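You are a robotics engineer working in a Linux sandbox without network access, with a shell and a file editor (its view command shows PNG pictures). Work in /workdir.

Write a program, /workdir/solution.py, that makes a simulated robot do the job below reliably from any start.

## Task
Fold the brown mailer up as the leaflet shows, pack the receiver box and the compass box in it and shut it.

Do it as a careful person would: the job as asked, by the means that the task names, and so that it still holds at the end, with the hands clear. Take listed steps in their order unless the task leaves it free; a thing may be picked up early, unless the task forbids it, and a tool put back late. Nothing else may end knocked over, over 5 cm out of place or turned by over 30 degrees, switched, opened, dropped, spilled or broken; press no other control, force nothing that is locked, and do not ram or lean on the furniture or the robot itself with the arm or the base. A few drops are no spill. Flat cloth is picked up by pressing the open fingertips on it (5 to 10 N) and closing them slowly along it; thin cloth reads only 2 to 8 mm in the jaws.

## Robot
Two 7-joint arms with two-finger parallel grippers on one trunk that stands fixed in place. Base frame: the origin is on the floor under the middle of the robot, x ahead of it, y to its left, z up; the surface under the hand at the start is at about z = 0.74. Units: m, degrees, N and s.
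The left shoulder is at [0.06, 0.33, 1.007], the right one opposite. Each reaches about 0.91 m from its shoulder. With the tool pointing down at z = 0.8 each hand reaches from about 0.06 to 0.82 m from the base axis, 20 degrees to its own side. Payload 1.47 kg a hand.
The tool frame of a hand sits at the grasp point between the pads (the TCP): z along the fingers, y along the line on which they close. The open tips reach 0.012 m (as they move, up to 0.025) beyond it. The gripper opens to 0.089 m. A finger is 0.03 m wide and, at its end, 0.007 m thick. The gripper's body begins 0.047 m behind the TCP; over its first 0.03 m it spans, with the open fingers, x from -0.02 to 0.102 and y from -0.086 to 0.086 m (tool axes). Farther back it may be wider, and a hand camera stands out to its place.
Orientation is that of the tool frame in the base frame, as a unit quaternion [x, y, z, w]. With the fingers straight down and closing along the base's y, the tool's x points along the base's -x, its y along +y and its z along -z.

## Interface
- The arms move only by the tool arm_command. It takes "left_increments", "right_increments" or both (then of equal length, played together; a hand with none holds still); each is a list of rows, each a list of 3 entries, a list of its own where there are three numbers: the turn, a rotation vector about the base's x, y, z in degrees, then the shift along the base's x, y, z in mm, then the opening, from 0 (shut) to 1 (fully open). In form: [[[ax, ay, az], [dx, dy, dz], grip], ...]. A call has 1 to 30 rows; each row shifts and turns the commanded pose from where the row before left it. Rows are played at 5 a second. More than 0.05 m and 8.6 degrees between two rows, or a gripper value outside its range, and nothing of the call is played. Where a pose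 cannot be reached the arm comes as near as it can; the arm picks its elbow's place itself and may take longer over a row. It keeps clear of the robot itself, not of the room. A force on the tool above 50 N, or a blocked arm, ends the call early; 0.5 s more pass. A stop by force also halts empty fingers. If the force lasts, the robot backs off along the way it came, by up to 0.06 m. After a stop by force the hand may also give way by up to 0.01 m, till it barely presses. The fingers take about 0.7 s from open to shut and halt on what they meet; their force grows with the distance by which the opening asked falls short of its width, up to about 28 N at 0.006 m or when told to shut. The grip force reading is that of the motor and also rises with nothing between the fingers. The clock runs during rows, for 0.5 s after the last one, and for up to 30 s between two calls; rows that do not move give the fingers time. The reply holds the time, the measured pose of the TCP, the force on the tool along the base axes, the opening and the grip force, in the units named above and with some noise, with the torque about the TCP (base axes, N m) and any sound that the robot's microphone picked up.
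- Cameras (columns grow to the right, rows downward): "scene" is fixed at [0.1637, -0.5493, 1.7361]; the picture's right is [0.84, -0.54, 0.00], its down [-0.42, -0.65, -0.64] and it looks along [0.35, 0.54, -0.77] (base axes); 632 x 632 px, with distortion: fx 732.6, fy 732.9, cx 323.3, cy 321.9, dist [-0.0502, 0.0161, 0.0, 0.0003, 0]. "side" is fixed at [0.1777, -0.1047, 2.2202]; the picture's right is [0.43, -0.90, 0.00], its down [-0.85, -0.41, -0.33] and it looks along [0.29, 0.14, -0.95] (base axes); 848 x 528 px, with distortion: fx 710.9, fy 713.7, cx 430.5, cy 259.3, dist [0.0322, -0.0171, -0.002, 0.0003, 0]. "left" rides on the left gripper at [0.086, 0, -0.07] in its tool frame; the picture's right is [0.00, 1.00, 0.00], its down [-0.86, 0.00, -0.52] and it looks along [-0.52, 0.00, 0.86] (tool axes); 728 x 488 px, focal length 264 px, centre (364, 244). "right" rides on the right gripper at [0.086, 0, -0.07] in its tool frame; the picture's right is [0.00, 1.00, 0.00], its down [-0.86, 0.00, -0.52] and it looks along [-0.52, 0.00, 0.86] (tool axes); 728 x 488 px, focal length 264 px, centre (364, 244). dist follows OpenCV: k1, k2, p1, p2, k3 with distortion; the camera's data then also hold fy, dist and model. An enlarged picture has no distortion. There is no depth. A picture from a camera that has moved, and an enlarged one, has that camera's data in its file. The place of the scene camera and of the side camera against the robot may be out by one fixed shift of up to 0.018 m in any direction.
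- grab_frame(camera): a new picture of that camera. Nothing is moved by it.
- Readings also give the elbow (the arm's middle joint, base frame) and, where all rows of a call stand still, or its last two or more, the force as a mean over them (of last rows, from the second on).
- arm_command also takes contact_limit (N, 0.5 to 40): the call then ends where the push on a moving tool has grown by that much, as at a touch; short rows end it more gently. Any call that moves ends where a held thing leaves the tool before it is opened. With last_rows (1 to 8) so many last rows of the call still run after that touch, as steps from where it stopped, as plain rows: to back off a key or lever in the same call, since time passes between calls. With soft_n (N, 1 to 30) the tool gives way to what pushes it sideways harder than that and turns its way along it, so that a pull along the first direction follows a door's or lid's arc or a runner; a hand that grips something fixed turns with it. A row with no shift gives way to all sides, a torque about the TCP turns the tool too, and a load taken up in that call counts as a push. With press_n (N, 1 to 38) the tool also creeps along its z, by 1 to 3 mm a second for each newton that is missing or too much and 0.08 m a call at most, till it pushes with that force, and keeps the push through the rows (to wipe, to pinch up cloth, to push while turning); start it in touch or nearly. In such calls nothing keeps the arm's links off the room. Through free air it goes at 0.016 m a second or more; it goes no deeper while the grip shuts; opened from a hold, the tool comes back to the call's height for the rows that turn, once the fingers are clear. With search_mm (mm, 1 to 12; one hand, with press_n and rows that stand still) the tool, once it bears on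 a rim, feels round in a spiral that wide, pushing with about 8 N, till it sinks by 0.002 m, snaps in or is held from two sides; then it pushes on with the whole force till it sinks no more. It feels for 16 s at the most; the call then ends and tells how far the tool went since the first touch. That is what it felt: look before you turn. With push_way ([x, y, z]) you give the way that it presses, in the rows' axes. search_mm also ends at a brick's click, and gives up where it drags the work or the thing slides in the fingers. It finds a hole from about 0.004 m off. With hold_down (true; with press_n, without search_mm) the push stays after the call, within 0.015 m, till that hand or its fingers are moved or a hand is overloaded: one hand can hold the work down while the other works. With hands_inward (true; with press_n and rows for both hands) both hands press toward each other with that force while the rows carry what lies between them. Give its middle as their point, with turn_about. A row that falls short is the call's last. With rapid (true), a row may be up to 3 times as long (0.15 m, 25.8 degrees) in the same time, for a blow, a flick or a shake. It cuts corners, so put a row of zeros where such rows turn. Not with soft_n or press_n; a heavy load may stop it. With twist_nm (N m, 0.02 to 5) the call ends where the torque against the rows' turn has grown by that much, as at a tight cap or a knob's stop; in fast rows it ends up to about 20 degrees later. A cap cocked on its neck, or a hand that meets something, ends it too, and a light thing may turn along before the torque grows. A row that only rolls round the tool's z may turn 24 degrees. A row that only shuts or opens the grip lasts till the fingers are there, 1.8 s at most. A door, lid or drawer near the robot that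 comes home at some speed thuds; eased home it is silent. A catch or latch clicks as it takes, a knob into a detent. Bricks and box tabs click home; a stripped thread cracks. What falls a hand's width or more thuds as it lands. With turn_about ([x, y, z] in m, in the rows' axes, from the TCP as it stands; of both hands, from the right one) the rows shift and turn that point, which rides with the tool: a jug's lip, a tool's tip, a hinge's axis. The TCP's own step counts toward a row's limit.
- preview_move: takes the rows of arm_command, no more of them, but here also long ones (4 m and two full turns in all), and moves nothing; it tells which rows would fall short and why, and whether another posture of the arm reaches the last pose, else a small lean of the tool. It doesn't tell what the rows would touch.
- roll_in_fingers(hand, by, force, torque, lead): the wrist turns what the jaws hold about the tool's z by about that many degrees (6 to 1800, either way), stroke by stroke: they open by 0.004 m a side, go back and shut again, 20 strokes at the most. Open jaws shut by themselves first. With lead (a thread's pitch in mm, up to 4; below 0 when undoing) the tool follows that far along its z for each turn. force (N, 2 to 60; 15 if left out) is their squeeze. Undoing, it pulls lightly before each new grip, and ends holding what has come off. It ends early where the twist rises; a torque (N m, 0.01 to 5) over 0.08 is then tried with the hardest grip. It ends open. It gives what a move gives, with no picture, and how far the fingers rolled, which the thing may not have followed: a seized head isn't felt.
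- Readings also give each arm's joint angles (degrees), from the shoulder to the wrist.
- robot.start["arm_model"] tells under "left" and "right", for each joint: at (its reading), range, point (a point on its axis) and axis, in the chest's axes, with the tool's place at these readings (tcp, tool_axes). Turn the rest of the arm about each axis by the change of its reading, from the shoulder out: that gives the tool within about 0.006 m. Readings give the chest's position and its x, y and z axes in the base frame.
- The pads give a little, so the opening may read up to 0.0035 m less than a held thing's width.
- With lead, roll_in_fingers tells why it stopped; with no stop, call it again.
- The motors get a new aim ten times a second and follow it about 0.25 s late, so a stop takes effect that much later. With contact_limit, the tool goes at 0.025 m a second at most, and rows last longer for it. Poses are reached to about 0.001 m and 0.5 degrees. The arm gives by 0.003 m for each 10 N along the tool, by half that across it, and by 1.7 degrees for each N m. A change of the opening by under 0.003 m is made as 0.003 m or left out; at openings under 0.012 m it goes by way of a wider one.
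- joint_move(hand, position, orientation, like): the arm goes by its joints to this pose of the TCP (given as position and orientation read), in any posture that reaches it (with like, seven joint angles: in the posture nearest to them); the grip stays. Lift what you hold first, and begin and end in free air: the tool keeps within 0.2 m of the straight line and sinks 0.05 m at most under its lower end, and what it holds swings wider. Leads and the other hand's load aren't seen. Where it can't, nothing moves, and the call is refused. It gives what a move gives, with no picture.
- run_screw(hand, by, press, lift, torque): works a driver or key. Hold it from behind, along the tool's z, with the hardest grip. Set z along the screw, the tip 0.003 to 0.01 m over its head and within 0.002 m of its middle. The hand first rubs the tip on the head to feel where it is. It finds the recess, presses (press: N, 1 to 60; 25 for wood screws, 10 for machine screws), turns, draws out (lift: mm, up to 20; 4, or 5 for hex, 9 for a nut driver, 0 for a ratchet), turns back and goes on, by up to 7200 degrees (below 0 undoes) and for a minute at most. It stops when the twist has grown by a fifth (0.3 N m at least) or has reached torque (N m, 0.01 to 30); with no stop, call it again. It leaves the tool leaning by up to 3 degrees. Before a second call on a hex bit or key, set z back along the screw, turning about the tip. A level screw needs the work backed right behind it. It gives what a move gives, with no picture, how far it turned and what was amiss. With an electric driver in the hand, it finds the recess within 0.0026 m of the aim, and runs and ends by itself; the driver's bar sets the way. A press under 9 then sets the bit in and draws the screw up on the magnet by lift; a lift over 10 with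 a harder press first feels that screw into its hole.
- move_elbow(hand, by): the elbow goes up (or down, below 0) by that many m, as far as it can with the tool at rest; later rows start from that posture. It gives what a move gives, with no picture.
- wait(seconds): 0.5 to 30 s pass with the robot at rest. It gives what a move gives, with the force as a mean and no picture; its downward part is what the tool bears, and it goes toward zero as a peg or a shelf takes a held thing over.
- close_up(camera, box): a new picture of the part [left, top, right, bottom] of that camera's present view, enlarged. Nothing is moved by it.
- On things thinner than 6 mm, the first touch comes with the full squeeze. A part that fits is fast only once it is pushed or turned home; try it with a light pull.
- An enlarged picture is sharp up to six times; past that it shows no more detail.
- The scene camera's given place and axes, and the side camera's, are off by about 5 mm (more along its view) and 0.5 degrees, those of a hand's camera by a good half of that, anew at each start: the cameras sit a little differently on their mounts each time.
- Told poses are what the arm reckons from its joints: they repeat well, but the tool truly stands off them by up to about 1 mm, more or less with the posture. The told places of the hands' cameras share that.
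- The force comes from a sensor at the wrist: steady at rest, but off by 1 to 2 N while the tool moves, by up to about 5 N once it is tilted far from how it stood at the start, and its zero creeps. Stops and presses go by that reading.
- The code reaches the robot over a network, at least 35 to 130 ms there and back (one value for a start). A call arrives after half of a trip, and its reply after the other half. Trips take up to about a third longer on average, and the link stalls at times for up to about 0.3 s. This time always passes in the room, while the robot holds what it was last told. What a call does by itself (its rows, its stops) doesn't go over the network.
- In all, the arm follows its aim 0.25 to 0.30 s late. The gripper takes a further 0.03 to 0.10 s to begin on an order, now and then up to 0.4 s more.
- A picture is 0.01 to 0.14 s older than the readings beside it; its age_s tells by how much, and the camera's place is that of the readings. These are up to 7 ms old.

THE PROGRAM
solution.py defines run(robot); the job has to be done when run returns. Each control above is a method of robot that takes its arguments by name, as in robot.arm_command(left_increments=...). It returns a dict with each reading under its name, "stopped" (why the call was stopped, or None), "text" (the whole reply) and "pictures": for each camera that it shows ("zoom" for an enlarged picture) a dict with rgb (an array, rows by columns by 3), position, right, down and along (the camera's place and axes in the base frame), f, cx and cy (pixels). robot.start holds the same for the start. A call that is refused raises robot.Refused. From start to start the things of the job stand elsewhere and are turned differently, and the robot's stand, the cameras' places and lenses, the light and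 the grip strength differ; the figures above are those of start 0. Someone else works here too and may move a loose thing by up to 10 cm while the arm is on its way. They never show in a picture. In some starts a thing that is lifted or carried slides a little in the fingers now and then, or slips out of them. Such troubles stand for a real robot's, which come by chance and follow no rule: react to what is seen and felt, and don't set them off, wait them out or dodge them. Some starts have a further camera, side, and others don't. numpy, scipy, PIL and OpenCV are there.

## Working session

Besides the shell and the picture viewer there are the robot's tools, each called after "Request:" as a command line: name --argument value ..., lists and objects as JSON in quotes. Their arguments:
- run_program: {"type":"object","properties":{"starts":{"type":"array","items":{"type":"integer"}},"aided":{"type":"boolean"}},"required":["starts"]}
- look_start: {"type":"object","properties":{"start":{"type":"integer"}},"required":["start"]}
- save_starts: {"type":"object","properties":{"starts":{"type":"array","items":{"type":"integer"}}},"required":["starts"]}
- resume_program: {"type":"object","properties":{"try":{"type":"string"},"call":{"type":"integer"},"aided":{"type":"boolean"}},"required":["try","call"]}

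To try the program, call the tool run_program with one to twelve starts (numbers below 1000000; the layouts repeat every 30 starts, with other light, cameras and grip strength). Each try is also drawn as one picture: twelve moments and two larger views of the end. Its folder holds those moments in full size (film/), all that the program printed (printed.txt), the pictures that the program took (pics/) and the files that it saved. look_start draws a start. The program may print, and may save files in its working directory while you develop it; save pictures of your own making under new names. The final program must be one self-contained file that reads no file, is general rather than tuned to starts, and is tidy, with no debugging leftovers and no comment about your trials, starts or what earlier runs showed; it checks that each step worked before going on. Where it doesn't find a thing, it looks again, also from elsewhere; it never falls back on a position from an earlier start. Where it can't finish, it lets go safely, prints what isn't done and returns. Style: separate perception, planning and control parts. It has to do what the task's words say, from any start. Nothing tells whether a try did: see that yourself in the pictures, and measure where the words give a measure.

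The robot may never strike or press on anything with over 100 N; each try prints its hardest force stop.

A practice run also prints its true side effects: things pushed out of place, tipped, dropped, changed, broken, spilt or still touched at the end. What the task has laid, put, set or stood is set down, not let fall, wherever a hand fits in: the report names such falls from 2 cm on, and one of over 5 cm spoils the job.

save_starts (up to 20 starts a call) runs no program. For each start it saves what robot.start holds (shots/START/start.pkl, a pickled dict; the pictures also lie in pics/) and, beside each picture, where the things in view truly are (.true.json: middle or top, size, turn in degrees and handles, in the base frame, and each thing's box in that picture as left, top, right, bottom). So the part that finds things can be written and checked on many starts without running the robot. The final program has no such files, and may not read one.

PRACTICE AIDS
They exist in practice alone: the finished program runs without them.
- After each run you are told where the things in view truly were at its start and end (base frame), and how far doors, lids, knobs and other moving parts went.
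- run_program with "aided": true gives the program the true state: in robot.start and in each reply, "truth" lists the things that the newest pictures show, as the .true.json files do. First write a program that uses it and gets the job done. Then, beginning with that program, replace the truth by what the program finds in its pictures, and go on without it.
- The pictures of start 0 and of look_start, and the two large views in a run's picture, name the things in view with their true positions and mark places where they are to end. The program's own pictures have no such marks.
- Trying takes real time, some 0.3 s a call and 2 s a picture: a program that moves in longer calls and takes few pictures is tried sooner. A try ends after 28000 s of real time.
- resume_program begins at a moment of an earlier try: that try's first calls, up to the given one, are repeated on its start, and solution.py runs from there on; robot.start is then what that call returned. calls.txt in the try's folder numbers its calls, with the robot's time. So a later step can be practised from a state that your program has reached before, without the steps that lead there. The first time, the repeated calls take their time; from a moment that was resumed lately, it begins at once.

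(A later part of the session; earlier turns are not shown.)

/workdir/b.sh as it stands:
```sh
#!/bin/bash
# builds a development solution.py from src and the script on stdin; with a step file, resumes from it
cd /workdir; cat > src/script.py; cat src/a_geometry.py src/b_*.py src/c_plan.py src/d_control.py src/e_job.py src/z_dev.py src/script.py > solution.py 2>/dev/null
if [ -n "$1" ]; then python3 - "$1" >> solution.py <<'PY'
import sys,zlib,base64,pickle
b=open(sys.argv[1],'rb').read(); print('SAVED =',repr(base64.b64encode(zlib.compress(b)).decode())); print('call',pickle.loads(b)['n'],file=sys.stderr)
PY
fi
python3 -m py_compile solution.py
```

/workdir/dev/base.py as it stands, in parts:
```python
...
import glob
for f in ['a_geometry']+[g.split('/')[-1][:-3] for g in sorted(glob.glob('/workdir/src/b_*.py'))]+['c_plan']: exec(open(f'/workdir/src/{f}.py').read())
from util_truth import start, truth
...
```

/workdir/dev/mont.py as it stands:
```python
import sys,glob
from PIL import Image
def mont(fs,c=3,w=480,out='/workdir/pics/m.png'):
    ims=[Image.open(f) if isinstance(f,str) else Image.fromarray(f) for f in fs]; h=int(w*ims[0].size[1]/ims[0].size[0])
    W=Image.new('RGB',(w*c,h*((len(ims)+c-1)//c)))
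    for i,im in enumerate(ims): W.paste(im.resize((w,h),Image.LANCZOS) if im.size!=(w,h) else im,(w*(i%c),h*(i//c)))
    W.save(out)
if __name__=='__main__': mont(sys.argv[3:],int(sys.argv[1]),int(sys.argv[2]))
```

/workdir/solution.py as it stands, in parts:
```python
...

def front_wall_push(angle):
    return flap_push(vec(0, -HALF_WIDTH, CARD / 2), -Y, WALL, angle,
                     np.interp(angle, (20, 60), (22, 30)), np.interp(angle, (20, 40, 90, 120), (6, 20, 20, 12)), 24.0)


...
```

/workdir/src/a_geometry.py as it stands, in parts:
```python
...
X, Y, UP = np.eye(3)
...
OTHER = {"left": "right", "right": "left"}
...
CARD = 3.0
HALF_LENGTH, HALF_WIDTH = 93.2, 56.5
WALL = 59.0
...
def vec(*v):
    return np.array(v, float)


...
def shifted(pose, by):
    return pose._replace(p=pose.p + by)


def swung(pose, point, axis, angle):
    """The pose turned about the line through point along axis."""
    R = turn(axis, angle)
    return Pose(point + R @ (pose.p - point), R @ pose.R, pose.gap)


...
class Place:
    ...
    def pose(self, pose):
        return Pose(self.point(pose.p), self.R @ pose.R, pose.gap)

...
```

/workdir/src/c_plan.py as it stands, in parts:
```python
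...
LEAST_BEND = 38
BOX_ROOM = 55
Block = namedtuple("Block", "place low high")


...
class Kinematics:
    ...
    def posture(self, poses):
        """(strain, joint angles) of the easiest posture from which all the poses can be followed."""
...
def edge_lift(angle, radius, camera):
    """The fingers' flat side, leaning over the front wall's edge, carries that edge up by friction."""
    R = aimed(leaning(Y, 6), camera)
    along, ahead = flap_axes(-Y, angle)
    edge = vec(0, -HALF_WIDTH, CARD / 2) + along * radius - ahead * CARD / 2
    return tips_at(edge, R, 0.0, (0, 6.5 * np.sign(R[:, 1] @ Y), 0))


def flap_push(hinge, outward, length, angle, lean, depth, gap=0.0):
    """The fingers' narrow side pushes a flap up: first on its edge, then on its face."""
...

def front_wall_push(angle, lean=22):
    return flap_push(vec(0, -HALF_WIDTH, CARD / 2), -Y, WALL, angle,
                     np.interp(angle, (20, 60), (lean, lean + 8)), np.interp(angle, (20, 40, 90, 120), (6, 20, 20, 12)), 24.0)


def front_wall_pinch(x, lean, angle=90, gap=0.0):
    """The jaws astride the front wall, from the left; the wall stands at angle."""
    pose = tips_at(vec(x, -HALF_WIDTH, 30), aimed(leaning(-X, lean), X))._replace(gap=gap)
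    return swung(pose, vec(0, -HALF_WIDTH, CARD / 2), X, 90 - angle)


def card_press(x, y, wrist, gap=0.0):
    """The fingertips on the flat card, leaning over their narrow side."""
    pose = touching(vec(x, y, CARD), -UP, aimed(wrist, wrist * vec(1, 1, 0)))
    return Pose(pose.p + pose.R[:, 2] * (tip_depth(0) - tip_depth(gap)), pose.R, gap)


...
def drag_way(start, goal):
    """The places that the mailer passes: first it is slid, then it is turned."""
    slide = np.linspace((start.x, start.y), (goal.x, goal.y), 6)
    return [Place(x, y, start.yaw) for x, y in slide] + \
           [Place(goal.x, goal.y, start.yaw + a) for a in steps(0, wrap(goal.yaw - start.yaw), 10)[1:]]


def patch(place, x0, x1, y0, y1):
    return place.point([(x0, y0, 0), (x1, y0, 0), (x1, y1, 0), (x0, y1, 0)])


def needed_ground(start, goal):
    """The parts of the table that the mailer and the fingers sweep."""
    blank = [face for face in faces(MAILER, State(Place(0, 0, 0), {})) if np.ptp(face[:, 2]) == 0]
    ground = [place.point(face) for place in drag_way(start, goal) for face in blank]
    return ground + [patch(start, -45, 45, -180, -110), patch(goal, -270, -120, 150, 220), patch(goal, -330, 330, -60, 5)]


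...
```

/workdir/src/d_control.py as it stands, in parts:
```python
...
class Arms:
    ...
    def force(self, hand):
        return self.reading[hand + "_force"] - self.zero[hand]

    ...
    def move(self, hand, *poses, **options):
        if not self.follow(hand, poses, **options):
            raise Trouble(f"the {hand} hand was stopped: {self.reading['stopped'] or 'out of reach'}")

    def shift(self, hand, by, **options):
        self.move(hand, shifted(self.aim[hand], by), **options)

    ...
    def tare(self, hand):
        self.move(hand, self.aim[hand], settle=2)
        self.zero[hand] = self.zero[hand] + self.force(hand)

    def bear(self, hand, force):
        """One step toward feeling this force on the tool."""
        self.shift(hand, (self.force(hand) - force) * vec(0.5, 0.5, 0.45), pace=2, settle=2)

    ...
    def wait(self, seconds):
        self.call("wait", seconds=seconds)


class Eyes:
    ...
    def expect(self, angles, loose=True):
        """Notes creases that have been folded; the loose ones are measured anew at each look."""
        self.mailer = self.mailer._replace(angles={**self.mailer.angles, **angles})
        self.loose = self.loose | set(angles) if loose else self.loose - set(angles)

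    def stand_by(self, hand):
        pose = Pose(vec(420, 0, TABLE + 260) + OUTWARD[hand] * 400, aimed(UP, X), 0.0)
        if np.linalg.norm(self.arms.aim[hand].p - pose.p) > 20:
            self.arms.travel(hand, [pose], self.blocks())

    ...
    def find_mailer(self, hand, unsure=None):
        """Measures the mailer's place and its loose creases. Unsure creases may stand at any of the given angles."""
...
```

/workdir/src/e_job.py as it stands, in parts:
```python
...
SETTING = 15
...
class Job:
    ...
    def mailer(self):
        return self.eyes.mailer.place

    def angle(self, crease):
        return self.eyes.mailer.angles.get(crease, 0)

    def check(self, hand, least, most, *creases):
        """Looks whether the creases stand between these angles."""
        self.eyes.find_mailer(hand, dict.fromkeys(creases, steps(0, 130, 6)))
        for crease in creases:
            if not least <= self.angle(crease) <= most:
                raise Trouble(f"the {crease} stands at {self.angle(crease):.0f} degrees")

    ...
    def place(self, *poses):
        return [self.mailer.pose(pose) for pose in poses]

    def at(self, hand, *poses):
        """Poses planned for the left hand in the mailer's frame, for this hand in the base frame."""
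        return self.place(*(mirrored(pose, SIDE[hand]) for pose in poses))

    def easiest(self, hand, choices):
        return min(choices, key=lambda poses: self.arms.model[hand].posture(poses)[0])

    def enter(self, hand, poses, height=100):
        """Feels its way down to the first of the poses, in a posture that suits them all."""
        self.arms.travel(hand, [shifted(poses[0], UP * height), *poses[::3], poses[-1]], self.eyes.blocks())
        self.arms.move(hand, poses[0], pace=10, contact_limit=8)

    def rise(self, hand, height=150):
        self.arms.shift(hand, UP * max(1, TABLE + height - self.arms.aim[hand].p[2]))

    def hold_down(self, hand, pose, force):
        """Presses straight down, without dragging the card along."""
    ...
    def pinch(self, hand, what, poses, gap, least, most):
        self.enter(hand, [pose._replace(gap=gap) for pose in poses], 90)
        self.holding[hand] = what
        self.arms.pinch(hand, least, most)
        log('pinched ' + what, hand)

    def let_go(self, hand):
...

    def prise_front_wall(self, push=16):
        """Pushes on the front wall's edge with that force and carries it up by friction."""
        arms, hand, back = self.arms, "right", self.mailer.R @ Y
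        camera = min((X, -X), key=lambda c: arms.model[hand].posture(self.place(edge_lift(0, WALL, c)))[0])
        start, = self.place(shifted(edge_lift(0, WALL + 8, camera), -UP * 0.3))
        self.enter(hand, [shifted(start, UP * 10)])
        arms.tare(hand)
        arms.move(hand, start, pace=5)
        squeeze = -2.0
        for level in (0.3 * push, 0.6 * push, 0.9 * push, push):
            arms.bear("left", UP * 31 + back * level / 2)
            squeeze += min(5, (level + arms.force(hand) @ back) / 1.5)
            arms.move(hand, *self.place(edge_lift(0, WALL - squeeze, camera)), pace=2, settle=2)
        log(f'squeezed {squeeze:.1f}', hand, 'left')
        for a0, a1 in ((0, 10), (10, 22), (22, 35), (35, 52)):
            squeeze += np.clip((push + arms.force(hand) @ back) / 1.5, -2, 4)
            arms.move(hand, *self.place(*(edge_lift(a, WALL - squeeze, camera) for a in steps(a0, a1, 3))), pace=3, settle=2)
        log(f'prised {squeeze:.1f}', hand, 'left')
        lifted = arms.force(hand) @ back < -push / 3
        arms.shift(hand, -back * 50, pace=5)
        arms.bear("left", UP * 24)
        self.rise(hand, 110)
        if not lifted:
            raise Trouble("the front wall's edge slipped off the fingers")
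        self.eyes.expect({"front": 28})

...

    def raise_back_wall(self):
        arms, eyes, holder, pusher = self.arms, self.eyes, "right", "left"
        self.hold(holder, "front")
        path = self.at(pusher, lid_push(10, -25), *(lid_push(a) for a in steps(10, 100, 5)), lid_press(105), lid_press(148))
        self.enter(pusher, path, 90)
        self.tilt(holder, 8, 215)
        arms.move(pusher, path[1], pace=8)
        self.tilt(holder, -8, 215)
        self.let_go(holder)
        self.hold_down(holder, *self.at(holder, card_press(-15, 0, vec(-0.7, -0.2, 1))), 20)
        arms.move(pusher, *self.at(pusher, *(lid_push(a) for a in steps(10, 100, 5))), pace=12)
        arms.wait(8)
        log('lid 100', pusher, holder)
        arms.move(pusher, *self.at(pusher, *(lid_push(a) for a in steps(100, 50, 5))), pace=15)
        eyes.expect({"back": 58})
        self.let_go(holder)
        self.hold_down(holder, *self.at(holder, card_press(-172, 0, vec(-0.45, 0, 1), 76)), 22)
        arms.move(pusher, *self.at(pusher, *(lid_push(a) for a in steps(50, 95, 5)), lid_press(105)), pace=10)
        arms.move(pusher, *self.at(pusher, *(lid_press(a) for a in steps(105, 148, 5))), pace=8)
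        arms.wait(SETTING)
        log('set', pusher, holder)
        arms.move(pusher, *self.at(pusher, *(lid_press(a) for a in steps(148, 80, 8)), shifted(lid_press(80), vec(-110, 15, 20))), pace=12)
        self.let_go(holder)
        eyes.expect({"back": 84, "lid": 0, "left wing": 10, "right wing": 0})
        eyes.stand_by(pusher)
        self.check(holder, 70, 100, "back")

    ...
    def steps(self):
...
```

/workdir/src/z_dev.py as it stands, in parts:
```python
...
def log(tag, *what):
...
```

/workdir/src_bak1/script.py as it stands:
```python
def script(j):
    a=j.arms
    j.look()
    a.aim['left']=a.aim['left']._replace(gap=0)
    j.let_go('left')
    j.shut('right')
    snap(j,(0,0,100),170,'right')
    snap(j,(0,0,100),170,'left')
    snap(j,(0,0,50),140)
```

```bash
cd /workdir; cat > dev/sub.py <<'EOF'
def sub(f,a,b):
    f='/workdir/src/'+{'a':'a_geometry','b':'b_perception','c':'c_plan','d':'d_control','e':'e_job','z':'z_dev'}.get(f,f)+'.py'
    s=open(f).read(); assert s.count(a)==1,(f,a,s.count(a)); open(f,'w').write(s.replace(a,b))
def between(f,a,b,new):
    f='/workdir/src/'+{'a':'a_geometry','b':'b_perception','c':'c_plan','d':'d_control','e':'e_job','z':'z_dev'}.get(f,f)+'.py'
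    s=open(f).read(); assert s.count(a)==1,(f,a,s.count(a)); i=s.index(a); k=s.index(b,i) if b else len(s); open(f,'w').write(s[:i]+new+s[k:])
EOF
python3 - <<'EOF'
exec(open('/workdir/dev/sub.py').read())
sub('c','''def front_wall_push(angle, lean=22):
    return flap_push(vec(0, -HALF_WIDTH, CARD / 2), -Y, WALL, angle,
                     np.interp(angle, (20, 60), (lean, lean + 8)),''','''def front_wall_push(angle):
    return flap_push(vec(BESIDE_NOTCH, -HALF_WIDTH, CARD / 2), -Y, WALL, angle,
                     np.interp(angle, (20, 60), (22, 30)),''')
sub('c','edge = vec(0, -HALF_WIDTH, CARD / 2) + along * radius','edge = vec(BESIDE_NOTCH, -HALF_WIDTH, CARD / 2) + along * radius')
sub('c','BOX_ROOM = 55\n','BOX_ROOM = 55\nBESIDE_NOTCH = -42\n')
between('e','    def prise_front_wall','    def raise_back_wall','''    def prise_front_wall(self, hand, push=16):
        """Pushes on the front wall's edge with that force and carries it up by friction."""
        arms, holder, back = self.arms, OTHER[hand], self.mailer.R @ Y
        camera = min((X, -X), key=lambda c: arms.model[hand].posture(self.at(holder, edge_lift(0, WALL, c)))[0])
        start, = self.at(holder, shifted(edge_lift(0, WALL + 8, camera), -UP * 0.3))
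        self.enter(hand, [shifted(start, UP * 10)])
        arms.tare(hand)
        arms.move(hand, start, pace=5)
        squeeze = -2.0
        for level in (0.3 * push, 0.6 * push, 0.9 * push, push):
            arms.bear(holder, UP * 31 + back * level / 2)
            squeeze += min(5, (level + arms.force(hand) @ back) / 1.5)
            arms.move(hand, *self.at(holder, edge_lift(0, WALL - squeeze, camera)), pace=2, settle=2)
        log(f'squeezed {squeeze:.1f}', hand, holder)
        for a0, a1 in ((0, 10), (10, 22), (22, 35), (35, 52)):
            squeeze += np.clip((push + arms.force(hand) @ back) / 1.5, -2, 4)
            arms.move(hand, *self.at(holder, *(edge_lift(a, WALL - squeeze, camera) for a in steps(a0, a1, 3))), pace=3, settle=2)
        log(f'prised {squeeze:.1f}', hand, holder)
        arms.shift(hand, -back * 50, pace=5)
        arms.bear(holder, UP * 24)
        self.rise(hand, 110)
        self.eyes.expect({"front": 20})
        self.check(hand, 12, 100, "front")

    def raise_front_wall(self):
        arms, eyes = self.arms, self.eyes
        press = card_press(BESIDE_NOTCH, 10, vec(-0.55, 0.4, 1))
        holder = "left" if arms.model["left"].posture(self.place(press))[0] < 120 else "right"
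        hand = OTHER[holder]
        eyes.stand_by(hand)
        eyes.find_mailer(holder)
        self.hold_down(holder, *self.at(holder, press), 30)
        eyes.find_mailer(hand)
        if self.angle("front") < 12:
            self.prise_front_wall(hand)
        path = self.at(holder, shifted(front_wall_push(15), -Y * 15), *(front_wall_push(a) for a in steps(15, 145, 4)))
        self.enter(hand, path, 70)
        arms.move(hand, *path, pace=6)
        arms.wait(SETTING)
        log('overfolded', hand, holder)
        arms.move(hand, *path[:12:-2], pace=10)
        self.rise(hand)
        self.let_go(holder)
        eyes.stand_by("left")
        self.check("right", 70, 100, "front")

    def drag(self, goal):
        """Draws the mailer by its front wall."""
        hand = "right"
        self.eyes.stand_by("left")
        grasp = front_wall_pinch(-30, 0, 83)
        flipped = swung(grasp, grasp.p, grasp.R[:, 2], 180)
        path = self.easiest(hand, [[place.pose(pose) for place in drag_way(self.mailer, goal)] for pose in (grasp, flipped)])
        self.pinch(hand, "handle", path, 50, 1.5, 5)
        self.arms.move(hand, *path, pace=15)
        self.eyes.mailer = self.eyes.mailer._replace(place=goal)
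        self.let_go(hand)

''')
sub('c','patch(start, -45, 45, -180, -110)','patch(start, -85, 85, -180, -110)')
EOF
./b.sh </dev/null
```

```text
(no output)
```

Request:
run_program --starts '[1,11,5]' --aided true

```text
start 1: the program ran to its end; ended at 175 s after 80 calls; force stops 0; side effects: none; picture: runs/053_start1/film.png
truly, at the start (base frame, m): brown mailer middle [0.615, 0.079, 0.741], turned 36.0 degrees; receiver box middle [0.707, 0.41, 0.748], turned 155.0 degrees; brown mailer inside top [0.613, 0.082, 0.743], turned 36.0 degrees; compass box middle [0.685, -0.269, 0.748], turned 154.0 degrees
truly, at the end (base frame, m): brown mailer middle [0.612, 0.08, 0.742], turned 35.0 degrees; receiver box middle [0.707, 0.41, 0.748], turned 155.0 degrees; brown mailer inside top [0.61, 0.084, 0.743], turned 35.0 degrees; compass box middle [0.685, -0.269, 0.748], turned 154.0 degrees; brown mailer left front ear middle [0.554, -0.035, 0.769], turned to -1.0 degrees (shut 90.0, open 0.0); brown mailer left inner wall middle [0.459, -0.029, 0.742], turned to -0.0 degrees (shut 90.0, open 0.0); brown mailer left wall top middle [0.485, -0.01, 0.742], turned to -0.0 degrees (shut 90.0, open 0.0); brown mailer left outer wall middle [0.512, 0.009, 0.742], turned to 0.0 degrees (shut 90.0, open 0.0); brown mailer left back ear middle [0.47, 0.083, 0.742], turned to 0.0 degrees (shut 90.0, open 0.0); brown mailer front wall middle [0.647, 0.032, 0.771], turned to 83.4 degrees (shut 90.0, open 0.0); brown mailer back wall middle [0.562, 0.151, 0.741], turned to 0.0 degrees (shut 90.0, open 0.0); brown mailer left lid wing middle [0.428, 0.16, 0.741], turned to -0.0 degrees (shut 90.0, open 0.0); brown mailer tuck flap middle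 [0.467, 0.285, 0.742], turned to 0.0 degrees (shut 90.0, open 0.0); brown mailer lid middle [0.513, 0.219, 0.741], turned to -0.0 degrees (shut 90.0, open 0.0); brown mailer right front ear middle [0.741, 0.098, 0.769], turned to -1.0 degrees (shut 90.0, open 0.0); brown mailer right lid wing middle [0.597, 0.28, 0.742], turned to 0.0 degrees (shut 90.0, open 0.0)
truly, parts that move: brown mailer lid turns from 90 (shut) to 0 (open) degrees: -0 at the start, -0 to -0 on the way, -0 at the end; brown mailer tuck flap turns from 90 (shut) to 0 (open) degrees: -0 at the start, -0 to -0 on the way, 0 at the end; brown mailer back wall turns from 90 (shut) to 0 (open) degrees: -0 at the start, -0 to -0 on the way, 0 at the end; brown mailer left lid wing turns from 90 (shut) to 0 (open) degrees: -0 at the start, -0 to -0 on the way, -0 at the end; brown mailer right lid wing turns from 90 (shut) to 0 (open) degrees: 0 at the start, 0 to 0 on the way, 0 at the end; brown mailer left back ear turns from 90 (shut) to 0 (open) degrees: 0 at the start, 0 to 0 on the way, 0 at the end; brown mailer right back ear turns from 90 (shut) to 0 (open) degrees: 0 at the start, 0 to 0 on the way, 0 at the end; brown mailer left outer wall turns from 90 (shut) to 0 (open) degrees: -0 at the start, -0 to 0.1 on the way, 0 at the end
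TROUBLE [80] the front stands at 117 degrees
real 183 s, cpu 24

start 11: the program ran to its end; ended at 152 s after 77 calls; force stops 0; side effects: dx mailer is still touched; picture: runs/053_start11/film.png
truly, at the start (base frame, m): brown mailer middle [0.607, 0.004, 0.741], turned -120.0 degrees; receiver box middle [0.67, 0.267, 0.748], turned -33.0 degrees; brown mailer inside top [0.61, 0.002, 0.743], turned -120.0 degrees; compass box middle [0.592, -0.245, 0.748], turned -69.0 degrees; brown mailer right inner wall middle [0.512, -0.159, 0.741], turned to 0.0 degrees (shut 90.0, open 0.0); brown mailer right wall top middle [0.528, -0.131, 0.741], turned to 0.0 degrees (shut 90.0, open 0.0); brown mailer left front ear middle [0.592, 0.146, 0.741], turned to -0.0 degrees (shut 90.0, open 0.0); brown mailer right front ear middle [0.476, -0.053, 0.741], turned to -0.0 degrees (shut 90.0, open 0.0); brown mailer right outer wall middle [0.545, -0.102, 0.741], turned to -0.0 degrees (shut 90.0, open 0.0); brown mailer front wall middle [0.533, 0.047, 0.741], turned to 0.0 degrees (shut 90.0, open 0.0); brown mailer right back ear middle [0.622, -0.138, 0.741], turned to 0.0 degrees (shut 90.0, open 0.0); brown mailer left outer wall middle [0.669, 0.11, 0.741], turned to -0.0 degrees (shut 90.0, open 0.0); brown mailer left wall top middle [0.685, 0.138, 0.741], turned to 0.0 degrees (shut 90.0, open 0.0); brown mailer left inner wall middle [0.702, 0.166, 0.741], turned to 0.0 degrees (shut 90.0, open 0.0); brown mailer right lid wing middle [0.702, -0.172, 0.741], turned to 0.0 degrees (shut 90.0, open 0.0)
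truly, at the end (base frame, m): brown mailer middle [0.607, 0.004, 0.741], turned -120.0 degrees; receiver box middle [0.596, 0.312, 0.748], turned -34.0 degrees; brown mailer inside top [0.61, 0.002, 0.743], turned -120.0 degrees; compass box middle [0.592, -0.245, 0.748], turned -69.0 degrees; brown mailer right outer wall middle [0.545, -0.102, 0.742], turned to 0.0 degrees (shut 90.0, open 0.0); brown mailer back wall middle [0.681, -0.039, 0.741], turned to 0.0 degrees (shut 90.0, open 0.0); brown mailer right back ear middle [0.622, -0.138, 0.742], turned to 0.0 degrees (shut 90.0, open 0.0); brown mailer front wall middle [0.533, 0.047, 0.742], turned to 0.0 degrees (shut 90.0, open 0.0); brown mailer right wall top middle [0.528, -0.131, 0.742], turned to -0.0 degrees (shut 90.0, open 0.0); brown mailer right front ear middle [0.476, -0.052, 0.742], turned to 0.0 degrees (shut 90.0, open 0.0); brown mailer right inner wall middle [0.512, -0.158, 0.742], turned to -0.0 degrees (shut 90.0, open 0.0); brown mailer lid middle [0.754, -0.082, 0.742], turned to -0.0 degrees (shut 90.0, open 0.0); brown mailer left outer wall middle [0.669, 0.11, 0.741], turned to 0.0 degrees (shut 90.0, open 0.0); brown mailer right lid wing middle [0.703, -0.172, 0.742], turned to 0.0 degrees (shut 90.0, open 0.0); brown mailer left back ear middle [0.738, 0.06, 0.742], turned to 0.0 degrees (shut 90.0, open 0.0); brown mailer left front ear middle [0.592, 0.146, 0.742], turned to -0.0 degrees (shut 90.0, open 0.0)
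truly, parts that move: brown mailer right inner wall turns from 90 (shut) to 0 (open) degrees: 0 at the start, 0 to 0 on the way, -0 at the end; brown mailer right wall top turns from 90 (shut) to 0 (open) degrees: 0 at the start, 0 to 0 on the way, -0 at the end; brown mailer left front ear turns from 90 (shut) to 0 (open) degrees: -0 at the start, -0 to -0 on the way, -0 at the end; brown mailer right front ear turns from 90 (shut) to 0 (open) degrees: -0 at the start, -0 to -0 on the way, 0 at the end; brown mailer right outer wall turns from 90 (shut) to 0 (open) degrees: -0 at the start, -0 to -0 on the way, 0 at the end; brown mailer front wall turns from 90 (shut) to 0 (open) degrees: 0 at the start, 0 to 0 on the way, 0 at the end; brown mailer right back ear turns from 90 (shut) to 0 (open) degrees: 0 at the start, 0 to 0 on the way, 0 at the end; brown mailer left outer wall turns from 90 (shut) to 0 (open) degrees: -0 at the start, -0 to -0 on the way, 0 at the end
TROUBLE [77] the front stands at 1 degrees
real 152 s, cpu 23

start 5: the program ran to its end; ended at 539 s after 211 calls; force stops 0; side effects: dx mailer front is still touched; dx compass is still touched; picture: runs/053_start5/film.png
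truly, at the start (base frame, m): brown mailer middle [0.442, 0.07, 0.741], turned -89.0 degrees; receiver box middle [0.543, 0.367, 0.748], turned -84.0 degrees; brown mailer inside top [0.446, 0.07, 0.743], turned -89.0 degrees; compass box middle [0.54, -0.197, 0.748], turned -132.0 degrees; brown mailer right inner wall middle [0.444, -0.118, 0.741], turned to 0.0 degrees (shut 90.0, open 0.0); brown mailer right wall top middle [0.444, -0.086, 0.741], turned to 0.0 degrees (shut 90.0, open 0.0); brown mailer right outer wall middle [0.443, -0.053, 0.741], turned to -0.0 degrees (shut 90.0, open 0.0); brown mailer right front ear middle [0.359, -0.046, 0.741], turned to -0.0 degrees (shut 90.0, open 0.0); brown mailer right back ear middle [0.528, -0.044, 0.741], turned to 0.0 degrees (shut 90.0, open 0.0); brown mailer left inner wall middle [0.44, 0.258, 0.741], turned to 0.0 degrees (shut 90.0, open 0.0); brown mailer left wall top middle [0.44, 0.226, 0.741], turned to 0.0 degrees (shut 90.0, open 0.0); brown mailer left front ear middle [0.356, 0.184, 0.741], turned to -0.0 degrees (shut 90.0, open 0.0); brown mailer left outer wall middle [0.441, 0.193, 0.741], turned to -0.0 degrees (shut 90.0, open 0.0); brown mailer right lid wing middle [0.614, -0.032, 0.741], turned to 0.0 degrees (shut 90.0, open 0.0); brown mailer left back ear middle [0.525, 0.186, 0.741], turned to 0.0 degrees (shut 90.0, open 0.0); brown mailer front wall middle [0.356, 0.069, 0.741], turned to 0.0 degrees (shut 90.0, open 0.0)
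truly, at the end (base frame, m): brown mailer middle [0.509, 0.001, 0.742], turned -90.0 degrees; receiver box middle [0.543, 0.367, 0.748], turned -84.0 degrees; brown mailer inside top [0.513, 0.001, 0.743], turned -90.0 degrees; compass box middle [0.599, -0.19, 0.748], turned -119.0 degrees; brown mailer left front ear middle [0.474, 0.09, 0.773], turned to 91.4 degrees (shut 90.0, open 0.0); brown mailer front wall middle [0.449, 0.001, 0.771], turned to 82.9 degrees (shut 90.0, open 0.0); brown mailer right back ear middle [0.574, -0.114, 0.769], turned to -0.7 degrees (shut 90.0, open 0.0); brown mailer right inner wall middle [0.51, -0.187, 0.742], turned to 0.1 degrees (shut 90.0, open 0.0); brown mailer right wall top middle [0.509, -0.155, 0.742], turned to -0.2 degrees (shut 90.0, open 0.0); brown mailer left outer wall middle [0.509, 0.124, 0.742], turned to 0.0 degrees (shut 90.0, open 0.0); brown mailer left back ear middle [0.549, 0.091, 0.775], turned to 90.0 degrees (shut 90.0, open 0.0); brown mailer right lid wing middle [0.595, -0.103, 0.853], turned to 0.8 degrees (shut 90.0, open 0.0); brown mailer right outer wall middle [0.509, -0.122, 0.742], turned to 0.1 degrees (shut 90.0, open 0.0); brown mailer left wall top middle [0.509, 0.157, 0.742], turned to 0.1 degrees (shut 90.0, open 0.0); brown mailer back wall middle [0.573, 0.001, 0.77], turned to 74.9 degrees (shut 90.0, open 0.0); brown mailer left inner wall middle [0.509, 0.189, 0.742], turned to 0.1 degrees (shut 90.0, open 0.0)
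truly, parts that move: brown mailer right inner wall turns from 90 (shut) to 0 (open) degrees: 0 at the start, 0 to 0.8 on the way, 0.1 at the end; brown mailer right wall top turns from 90 (shut) to 0 (open) degrees: 0 at the start, -0.7 to 0.7 on the way, -0.2 at the end; brown mailer right outer wall turns from 90 (shut) to 0 (open) degrees: -0 at the start, -0 to 2 on the way, 0.1 at the end; brown mailer right front ear turns from 90 (shut) to 0 (open) degrees: -0 at the start, -13 to -0 on the way, -0.7 at the end; brown mailer right back ear turns from 90 (shut) to 0 (open) degrees: 0 at the start, -14.3 to 0.1 on the way, -0.7 at the end; brown mailer left inner wall turns from 90 (shut) to 0 (open) degrees: 0 at the start, 0 to 0.1 on the way, 0.1 at the end; brown mailer left wall top turns from 90 (shut) to 0 (open) degrees: 0 at the start, 0 to 0.1 on the way, 0.1 at the end; brown mailer left front ear turns from 90 (shut) to 0 (open) degrees: -0 at the start, -13 to 153.2 on the way, 91.4 at the end
TROUBLE [211] the right hand was stopped: stopped in row 6 (right hand): the force on the tool changed by as much as was asked; the commanded pose now lies on the row's line, as far along as the tool got
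real 592 s, cpu 44
```

```bash
cd /workdir; for s in 1 11 5; do echo "#### $s"; cut -c1-230 runs/053_start$s/log.txt; done; tail -3 runs/053_start5/calls.txt | cut -c1-200
```

```text
#### 1
== 0 find the things [0]
[8 t13] survey | 615.4 77.6 36.2 n385 s0.72 | 705.6 409.3 -25.0 n88 s0.89 | 685.4 -272.3 -25.9 n43 s0.45 err [0.5 1.3] -0.2
[22 t44] calibrated | 614.7 79.8 36.0 n1317 s0.96 err [-0.2 -0.9] 0.0
== 1 move the receiver box out of the way [22]
== 2 move the compass box out of the way [22]
== 3 raise the front wall [22]
[26 t54] look | 614.9 80.3 35.9 n217 s0.99 err [-0.7 -1.1] 0.1 left  || 
[36 t74] pressing |l e[ 1.6 -6.3 19. ] F[-0.2  0.9 28.2] g0.0/0 |  | off [-0.7 -1.1  1. ] 0 tilt 0
[39 t78] look | 613.3 79.1 36.0 n259 s0.97 err [ 1.3 -1.1] 0.0 right  || 
[51 t101] squeezed 13.8 |r e[ -0.1 -13.5   1.3] F[  4.3 -13.9  -0.4] g0.0/0 |l e[ 3.2 -3.1 19.5] F[-0.7  8.8 33.9] g0.0/0 |  | off [ 1.3 -1.1  1. ] 0 tilt 0
[55 t110] prised 16.1 |r e[ -0.4 -15.2   5.4] F[ -1.7 -14.6   7.2] g0.0/0 |l e[ 3.2 -2.9 19.5] F[-0.6  8.6 33.4] g0.0/0 | FW=41 | off [ 1.3 -1.1  1. ] 0 tilt 0
[61 t120] look | 613.5 79.2 35.8 n266 s0.97 err [ 1.1 -1. ] 0.2 right front=16 || FW=17
[67 t152] overfolded |r e[ 0.5 -5.4  2.4] F[-2.2 -3.9  4.8] g24.5/24 |l e[ 3.  -5.4 15.2] F[ 2.7 -0.1 21.7] g0.0/0 | FW=140 LFE=-11 RFE=-11 | off [ 0.3 -0.4  1. ] 0 tilt 0
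[77 t170] look | 613.8 78.9 36.4 n139 s0.62 err [-0.8  1.9] -1.4 right front=101 || FW=83
[77 t170] look | 613.5 78.6 36.3 n136 s0.62 err [-0.4  2. ] -1.3 right front=97 || FW=83
[80 t175] look | 611.8 80.7 35.4 n210 s0.88 err [-0.2 -0.7] -0.4 right front=117 || FW=83
TROUBLE [80] the front stands at 117 degrees
[80 t175] end |l e[ 0.6 -0.5 -0.1] F[ 0.  -0.3 -0.2] g0.0/0 |r e[0.5 0.2 0.4] F[-0.6 -0.5 -2.1] g0.0/0 | FW=83 | off [-0.2 -0.7  2. ] -0 tilt 0
#### 11
== 0 find the things [0]
[8 t15] survey | 605.6 3.4 -120.5 n725 s0.85 | 669.1 266.0 -33.9 n75 s0.77 | 589.5 -244.5 -69.6 n54 s0.54 err [-1.2  0.9] 0.5
[22 t44] calibrated | 606.8 3.2 -120.4 n2119 s0.97 err [-0.8 -0.2] 0.4
== 1 move the receiver box out of the way [22]
[26 t54] receiver | 668.7 265.2 -33.3 n39 s0.64 err [0.1 2.2] 0.3
[30 t66] pinched receiver |l e[ 0.6  0.2 -0.6] F[-0.4  0.  -0.2] g44.5/0 |  | off [-0.8 -0.2  1. ] 0 tilt 0
   STOPPED [32] stopped in row 4 (left hand): the force on the tool changed by as much as was asked; the commanded pose now li
[32 t69] set down |l e[0. 0. 0.] F[ 0.  -0.7  0.6] g44.5/0 |  | off [-0.8 -0.2  1. ] 0 tilt 0
[38 t76] receiver | 594.8 310.0 -33.6 n42 s0.67 err [-0.1  2.4] -0.4
== 2 move the compass box out of the way [38]
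== 3 raise the front wall [38]
[42 t84] look | 607.2 3.1 -120.3 n341 s0.96 err [-0.7 -0.6] 0.3 right  || 
[52 t103] pressing |r e[-5.9  5.1 19.7] F[ 1.  -0.8 27.3] g0.0/0 |  | off [-0.7 -0.6  1. ] 0 tilt 0
[55 t107] look | 606.8 3.5 -120.4 n289 s0.94 err [-0.5 -0.1] 0.4 left  || 
[67 t131] squeezed 16.4 |l e[ 0.4 -1.2  2.7] F[-0.3 -3.5  6.2] g0.0/0 |r e[-5.3 12.6 24.3] F[-0.   5.2 30.4] g0.0/0 |  | off [-0.5 -0.1  1. ] 0 tilt 0
[71 t141] prised 32.4 |l e[ 0.4 -0.8  0.2] F[ 0.2  0.  -0.2] g0.0/0 |r e[-5.3 12.5 24.3] F[ 0.3  5.  30.6] g0.0/0 |  | off [-0.5 -0.1  1. ] 0 tilt 0
[77 t152] look | 606.7 3.4 -120.4 n293 s0.95 err [-0.6 -0. ] 0.4 left front=1 || 
TROUBLE [77] the front stands at 1 degrees
[77 t152] end |l e[-0.2  0.2  0.2] F[-0.3 -1.7 -1.5] g0.0/0 |r e[-5.5 10.  21.4] F[-1.3  4.1 26.4] g0.0/0 |  | off [-0.6 -0.   1. ] 0 tilt 0
#### 5
== 0 find the things [0]
[8 t15] survey | 854.4 -649.1 35.9 n50 s0.14 | 540.9 366.1 95.8 n61 s0.51 | 542.4 -200.2 -131.3 n63 s0.62 err [ 87.2 824.4] 55.1
[14 t25] survey | 437.9 70.3 -89.6 n651 s0.48 | 540.4 365.5 96.0 n112 s0.52 | 540.9 -199.7 -131.8 n141 s0.72 err [0.4 4.1] 0.6
[28 t61] calibrated | 441.8 69.6 -89.3 n2464 s0.97 err [-0.4  0.2] 0.3
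== 1 move the receiver box out of the way [28]
== 2 move the compass box out of the way [28]
== 3 raise the front wall [28]
[32 t75] look | 441.3 70.0 -89.3 n322 s0.97 err [0.  0.7] 0.3 left  || 
[42 t95] pressing |l e[ 2.3  6.8 14.4] F[ 0.8  0.6 27.4] g0.0/0 |  | off [0.  0.7 1. ] 0 tilt 0
[45 t100] look | 442.1 69.6 -89.3 n288 s0.97 err [-0.5 -0.1] 0.3 right  || 
[57 t125] squeezed 12.6 |r e[ -0.5 -10.   -0.3] F[  3.2 -15.1   5.6] g0.0/0 |l e[ 1.1 13.5 16.4] F[ 2.3  9.5 26.2] g0.0/0 |  | off [-0.5 -0.1  1. ] 0 tilt 0
[61 t134] prised 12.6 |r e[-1.1 -9.6  2.5] F[  5.8 -17.1  10.5] g0.0/0 |l e[ 1.  13.7 16.4] F[ 2.1  9.9 26. ] g0.0/0 | FW=44 | off [-0.5 -0.1  1. ] 0 tilt 0
[67 t143] look | 442.2 69.5 -89.4 n283 s0.96 err [-0.5 -0.2] 0.4 right front=17 || FW=18
[73 t178] overfolded |r e[ 0.  -3.5  1.7] F[ 1.4 -8.1  3.8] g23.9/24 |l e[ 0.1  9.4 15.1] F[-1.1  3.1 28.5] g0.0/0 | FW=141 LFE=-13 RFE=-13 | off [-0.5 -0.2  1. ] 0 tilt 0
[83 t198] look | 440.0 70.4 -89.4 n333 s0.96 err [0.4 0. ] 0.4 right front=84 || FW=84
== 4 turn the blank [83]
[87 t212] pinched handle |r e[-0.2 -0.2 -0.3] F[-0.1 -0.5 -0.1] g2.9/0 | FW=83 | off [0.4 0.  2. ] 0 tilt 0
== 5 raise the back wall [90]
[94 t223] look | 416.6 -0.2 -90.0 n335 s0.96 err [-0.2  0.4] 0.0 right front=83 || FW=83
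[98 t235] pinched front |r e[-1.1 -0.2  0.9] F[-0.2 -0.3 -0.1] g2.9/0 | FW=83 | off [-0.2  0.4  2. ] 0 tilt 0
[114 t270] pressing |r e[-2.7  4.4 11.9] F[ 0.7 -1.6 18.6] g0.0/0 | BW=12 FW=84 LLW=14 lid=6 | off [-0.2  1.4  1. ] 0 tilt 0
[116 t284] lid 100 |l e[-0.7  0.1 -0. ] F[-1.5  1.6 -0.2] g0.0/0 |r e[-2.7  4.5 11.9] F[ 0.7 -1.7 18.5] g0.0/0 | BW=91 FW=84 LLW=18 lid=7 | off [-0.2  1.4  1. ] 0 tilt 0
[132 t313] pressing |r e[-1.   3.9  9.1] F[-0.2 -1.5 20.9] g78.8/76 | BW=47 FW=84? LLW=10 | off [-0.2  0.4  2. ] 0 tilt 0
[135 t337] set |l e[-0.5  0.4  1.2] F[-0.4  2.6  2.9] g0.0/0 |r e[-1.4  3.6  8.9] F[-0.2 -2.  20.8] g78.8/76 | BW=143 FW=84? LBE=-14 LLW=10 lid=10 RBE=-14 | off [-0.2 -1.6  1. ] 0 tilt 0
   STOPPED [139] stopped in row 3 (right hand): the held thing left the tool; the commanded pose is now the measured one
[147 t362] look | 414.7 -0.9 -90.2 n285 s0.96 err [-0.9  0.3] 0.2 right front=84 back=84 lid=2 LW=10 RW=2 || BW=84 FW=84 LLW=10
== 6 move the mailer in from the edge [147]
[153 t380] pinched handle |r e[0.5 0.2 0.5] F[ 0.1  0.  -0.1] g2.9/0 | BW=83 FW=83 LLW=10 | off [-0.9  0.3  2. ] 0 tilt 0
   MOVED [154] compass box [0.54, -0.197, 0.748] [0.598, -0.191, 0.748] -120.0
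== 7 fold in a left ear [156]
[162 t394] look | 510.2 0.3 -90.0 n283 s0.96 err [-0.7 -0.2] -0.0 right front=83 back=80 lid=1 LW=10 RW=2 || BW=80 FW=83 LLW=10
[168 t410] pinched front |r e[ 0.1 -0.2  0.2] F[ 0.2 -0.1  0.2] g2.9/0 | BW=80 FW=83 LLW=10 | off [-0.7 -0.2  2. ] -0 tilt 0
[173 t442] ear 1 |l e[-0.4  0.   0.2] F[-1.4 -0.3 -0.5] g0.0/0 |r e[ 0.2 -0.1  0.3] F[0.6 0.2 0.2] g2.9/0 | BW=76 FW=83 LBE=151 LLW=10 | off [-0.7 -0.2  2. ] -0 tilt 0
[179 t453] look | 509.3 0.9 -89.8 n214 s0.93 err [-0.1  0.7] -0.2 left front=83 back=76 lid=-0 LW=9 RW=0 || BW=76 FW=83 LBE=90 LLW=10
== 8 fold in a left ear [179]
[186 t488] ear -1 |l e[ 0.3 -0.3  0.5] F[-1.2  0.9 -0.5] g0.0/0 |r e[ 0.1 -0.3  0.2] F[ 0.4 -0.9 -0.1] g2.9/0 | BW=75 FW=83 LBE=90 LFE=153 LLW=10 | off [-0.1  0.7  2. ] -0 tilt 0
[192 t500] look | 509.2 0.6 -89.8 n247 s0.95 err [-0.4  0.8] -0.2 left front=83 back=76 lid=-0 LW=9 RW=0 || BW=75 FW=83 LBE=90 LFE=91 LLW=10
== 9 fold in a right ear [192]
[203 t516] look | 509.1 0.8 -89.7 n300 s0.95 err [-0.2  0.9] -0.3 left front=83 back=76 lid=-0 LW=9 RW=0 || BW=75 FW=83 LBE=90 LFE=91 LLW=10
[209 t532] pinched front |l e[ 0.1  0.1 -0.4] F[-0.4 -0.2 -0.4] g2.9/0 | BW=75 FW=83 LBE=90 LFE=91 LLW=10 | off [-0.2 -0.1  2. ] -0 tilt 0
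   STOPPED [211] stopped in row 6 (right hand): the force on the tool changed by as much as was asked; the commanded pose now l
TROUBLE [211] the right hand was stopped: stopped in row 6 (right hand): the force on the tool changed by as much as was asked; the commanded pose now lies on the row's line, as far along as the tool got
[211 t539] end |l e[ 0.1  0.1 -0.4] F[-0.3 -0.3 -0.6] g2.9/0 |r e[0. 0. 0.] F[ 0.2 -0.7  1. ] g0.0/0 | BW=75 FW=83 LBE=90 LFE=91 LLW=10 | off [-0.2 -0.1  2. ] -0 tilt 0
209 531.7 s arm_command
210 535.6 s joint_move
211 539.0 s arm_command
```

```bash
cd /workdir; ls runs/053_start1/*.jpg runs/053_start5/*.jpg | tr '\n' ' '; python3 dev/mont.py 2 728 runs/053_start1/look077.jpg runs/053_start1/look080.jpg runs/053_start5/look083.jpg runs/053_start5/look203.jpg
```

```text
runs/053_start1/look026.jpg runs/053_start1/look039.jpg runs/053_start1/look061.jpg runs/053_start1/look077.jpg runs/053_start1/look080.jpg runs/053_start5/look032.jpg runs/053_start5/look045.jpg runs/053_start5/look067.jpg runs/053_start5/look083.jpg runs/053_start5/look094.jpg runs/053_start5/look147.jpg runs/053_start5/look162.jpg runs/053_start5/look179.jpg runs/053_start5/look192.jpg runs/053_start5/look203.jpg 
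```

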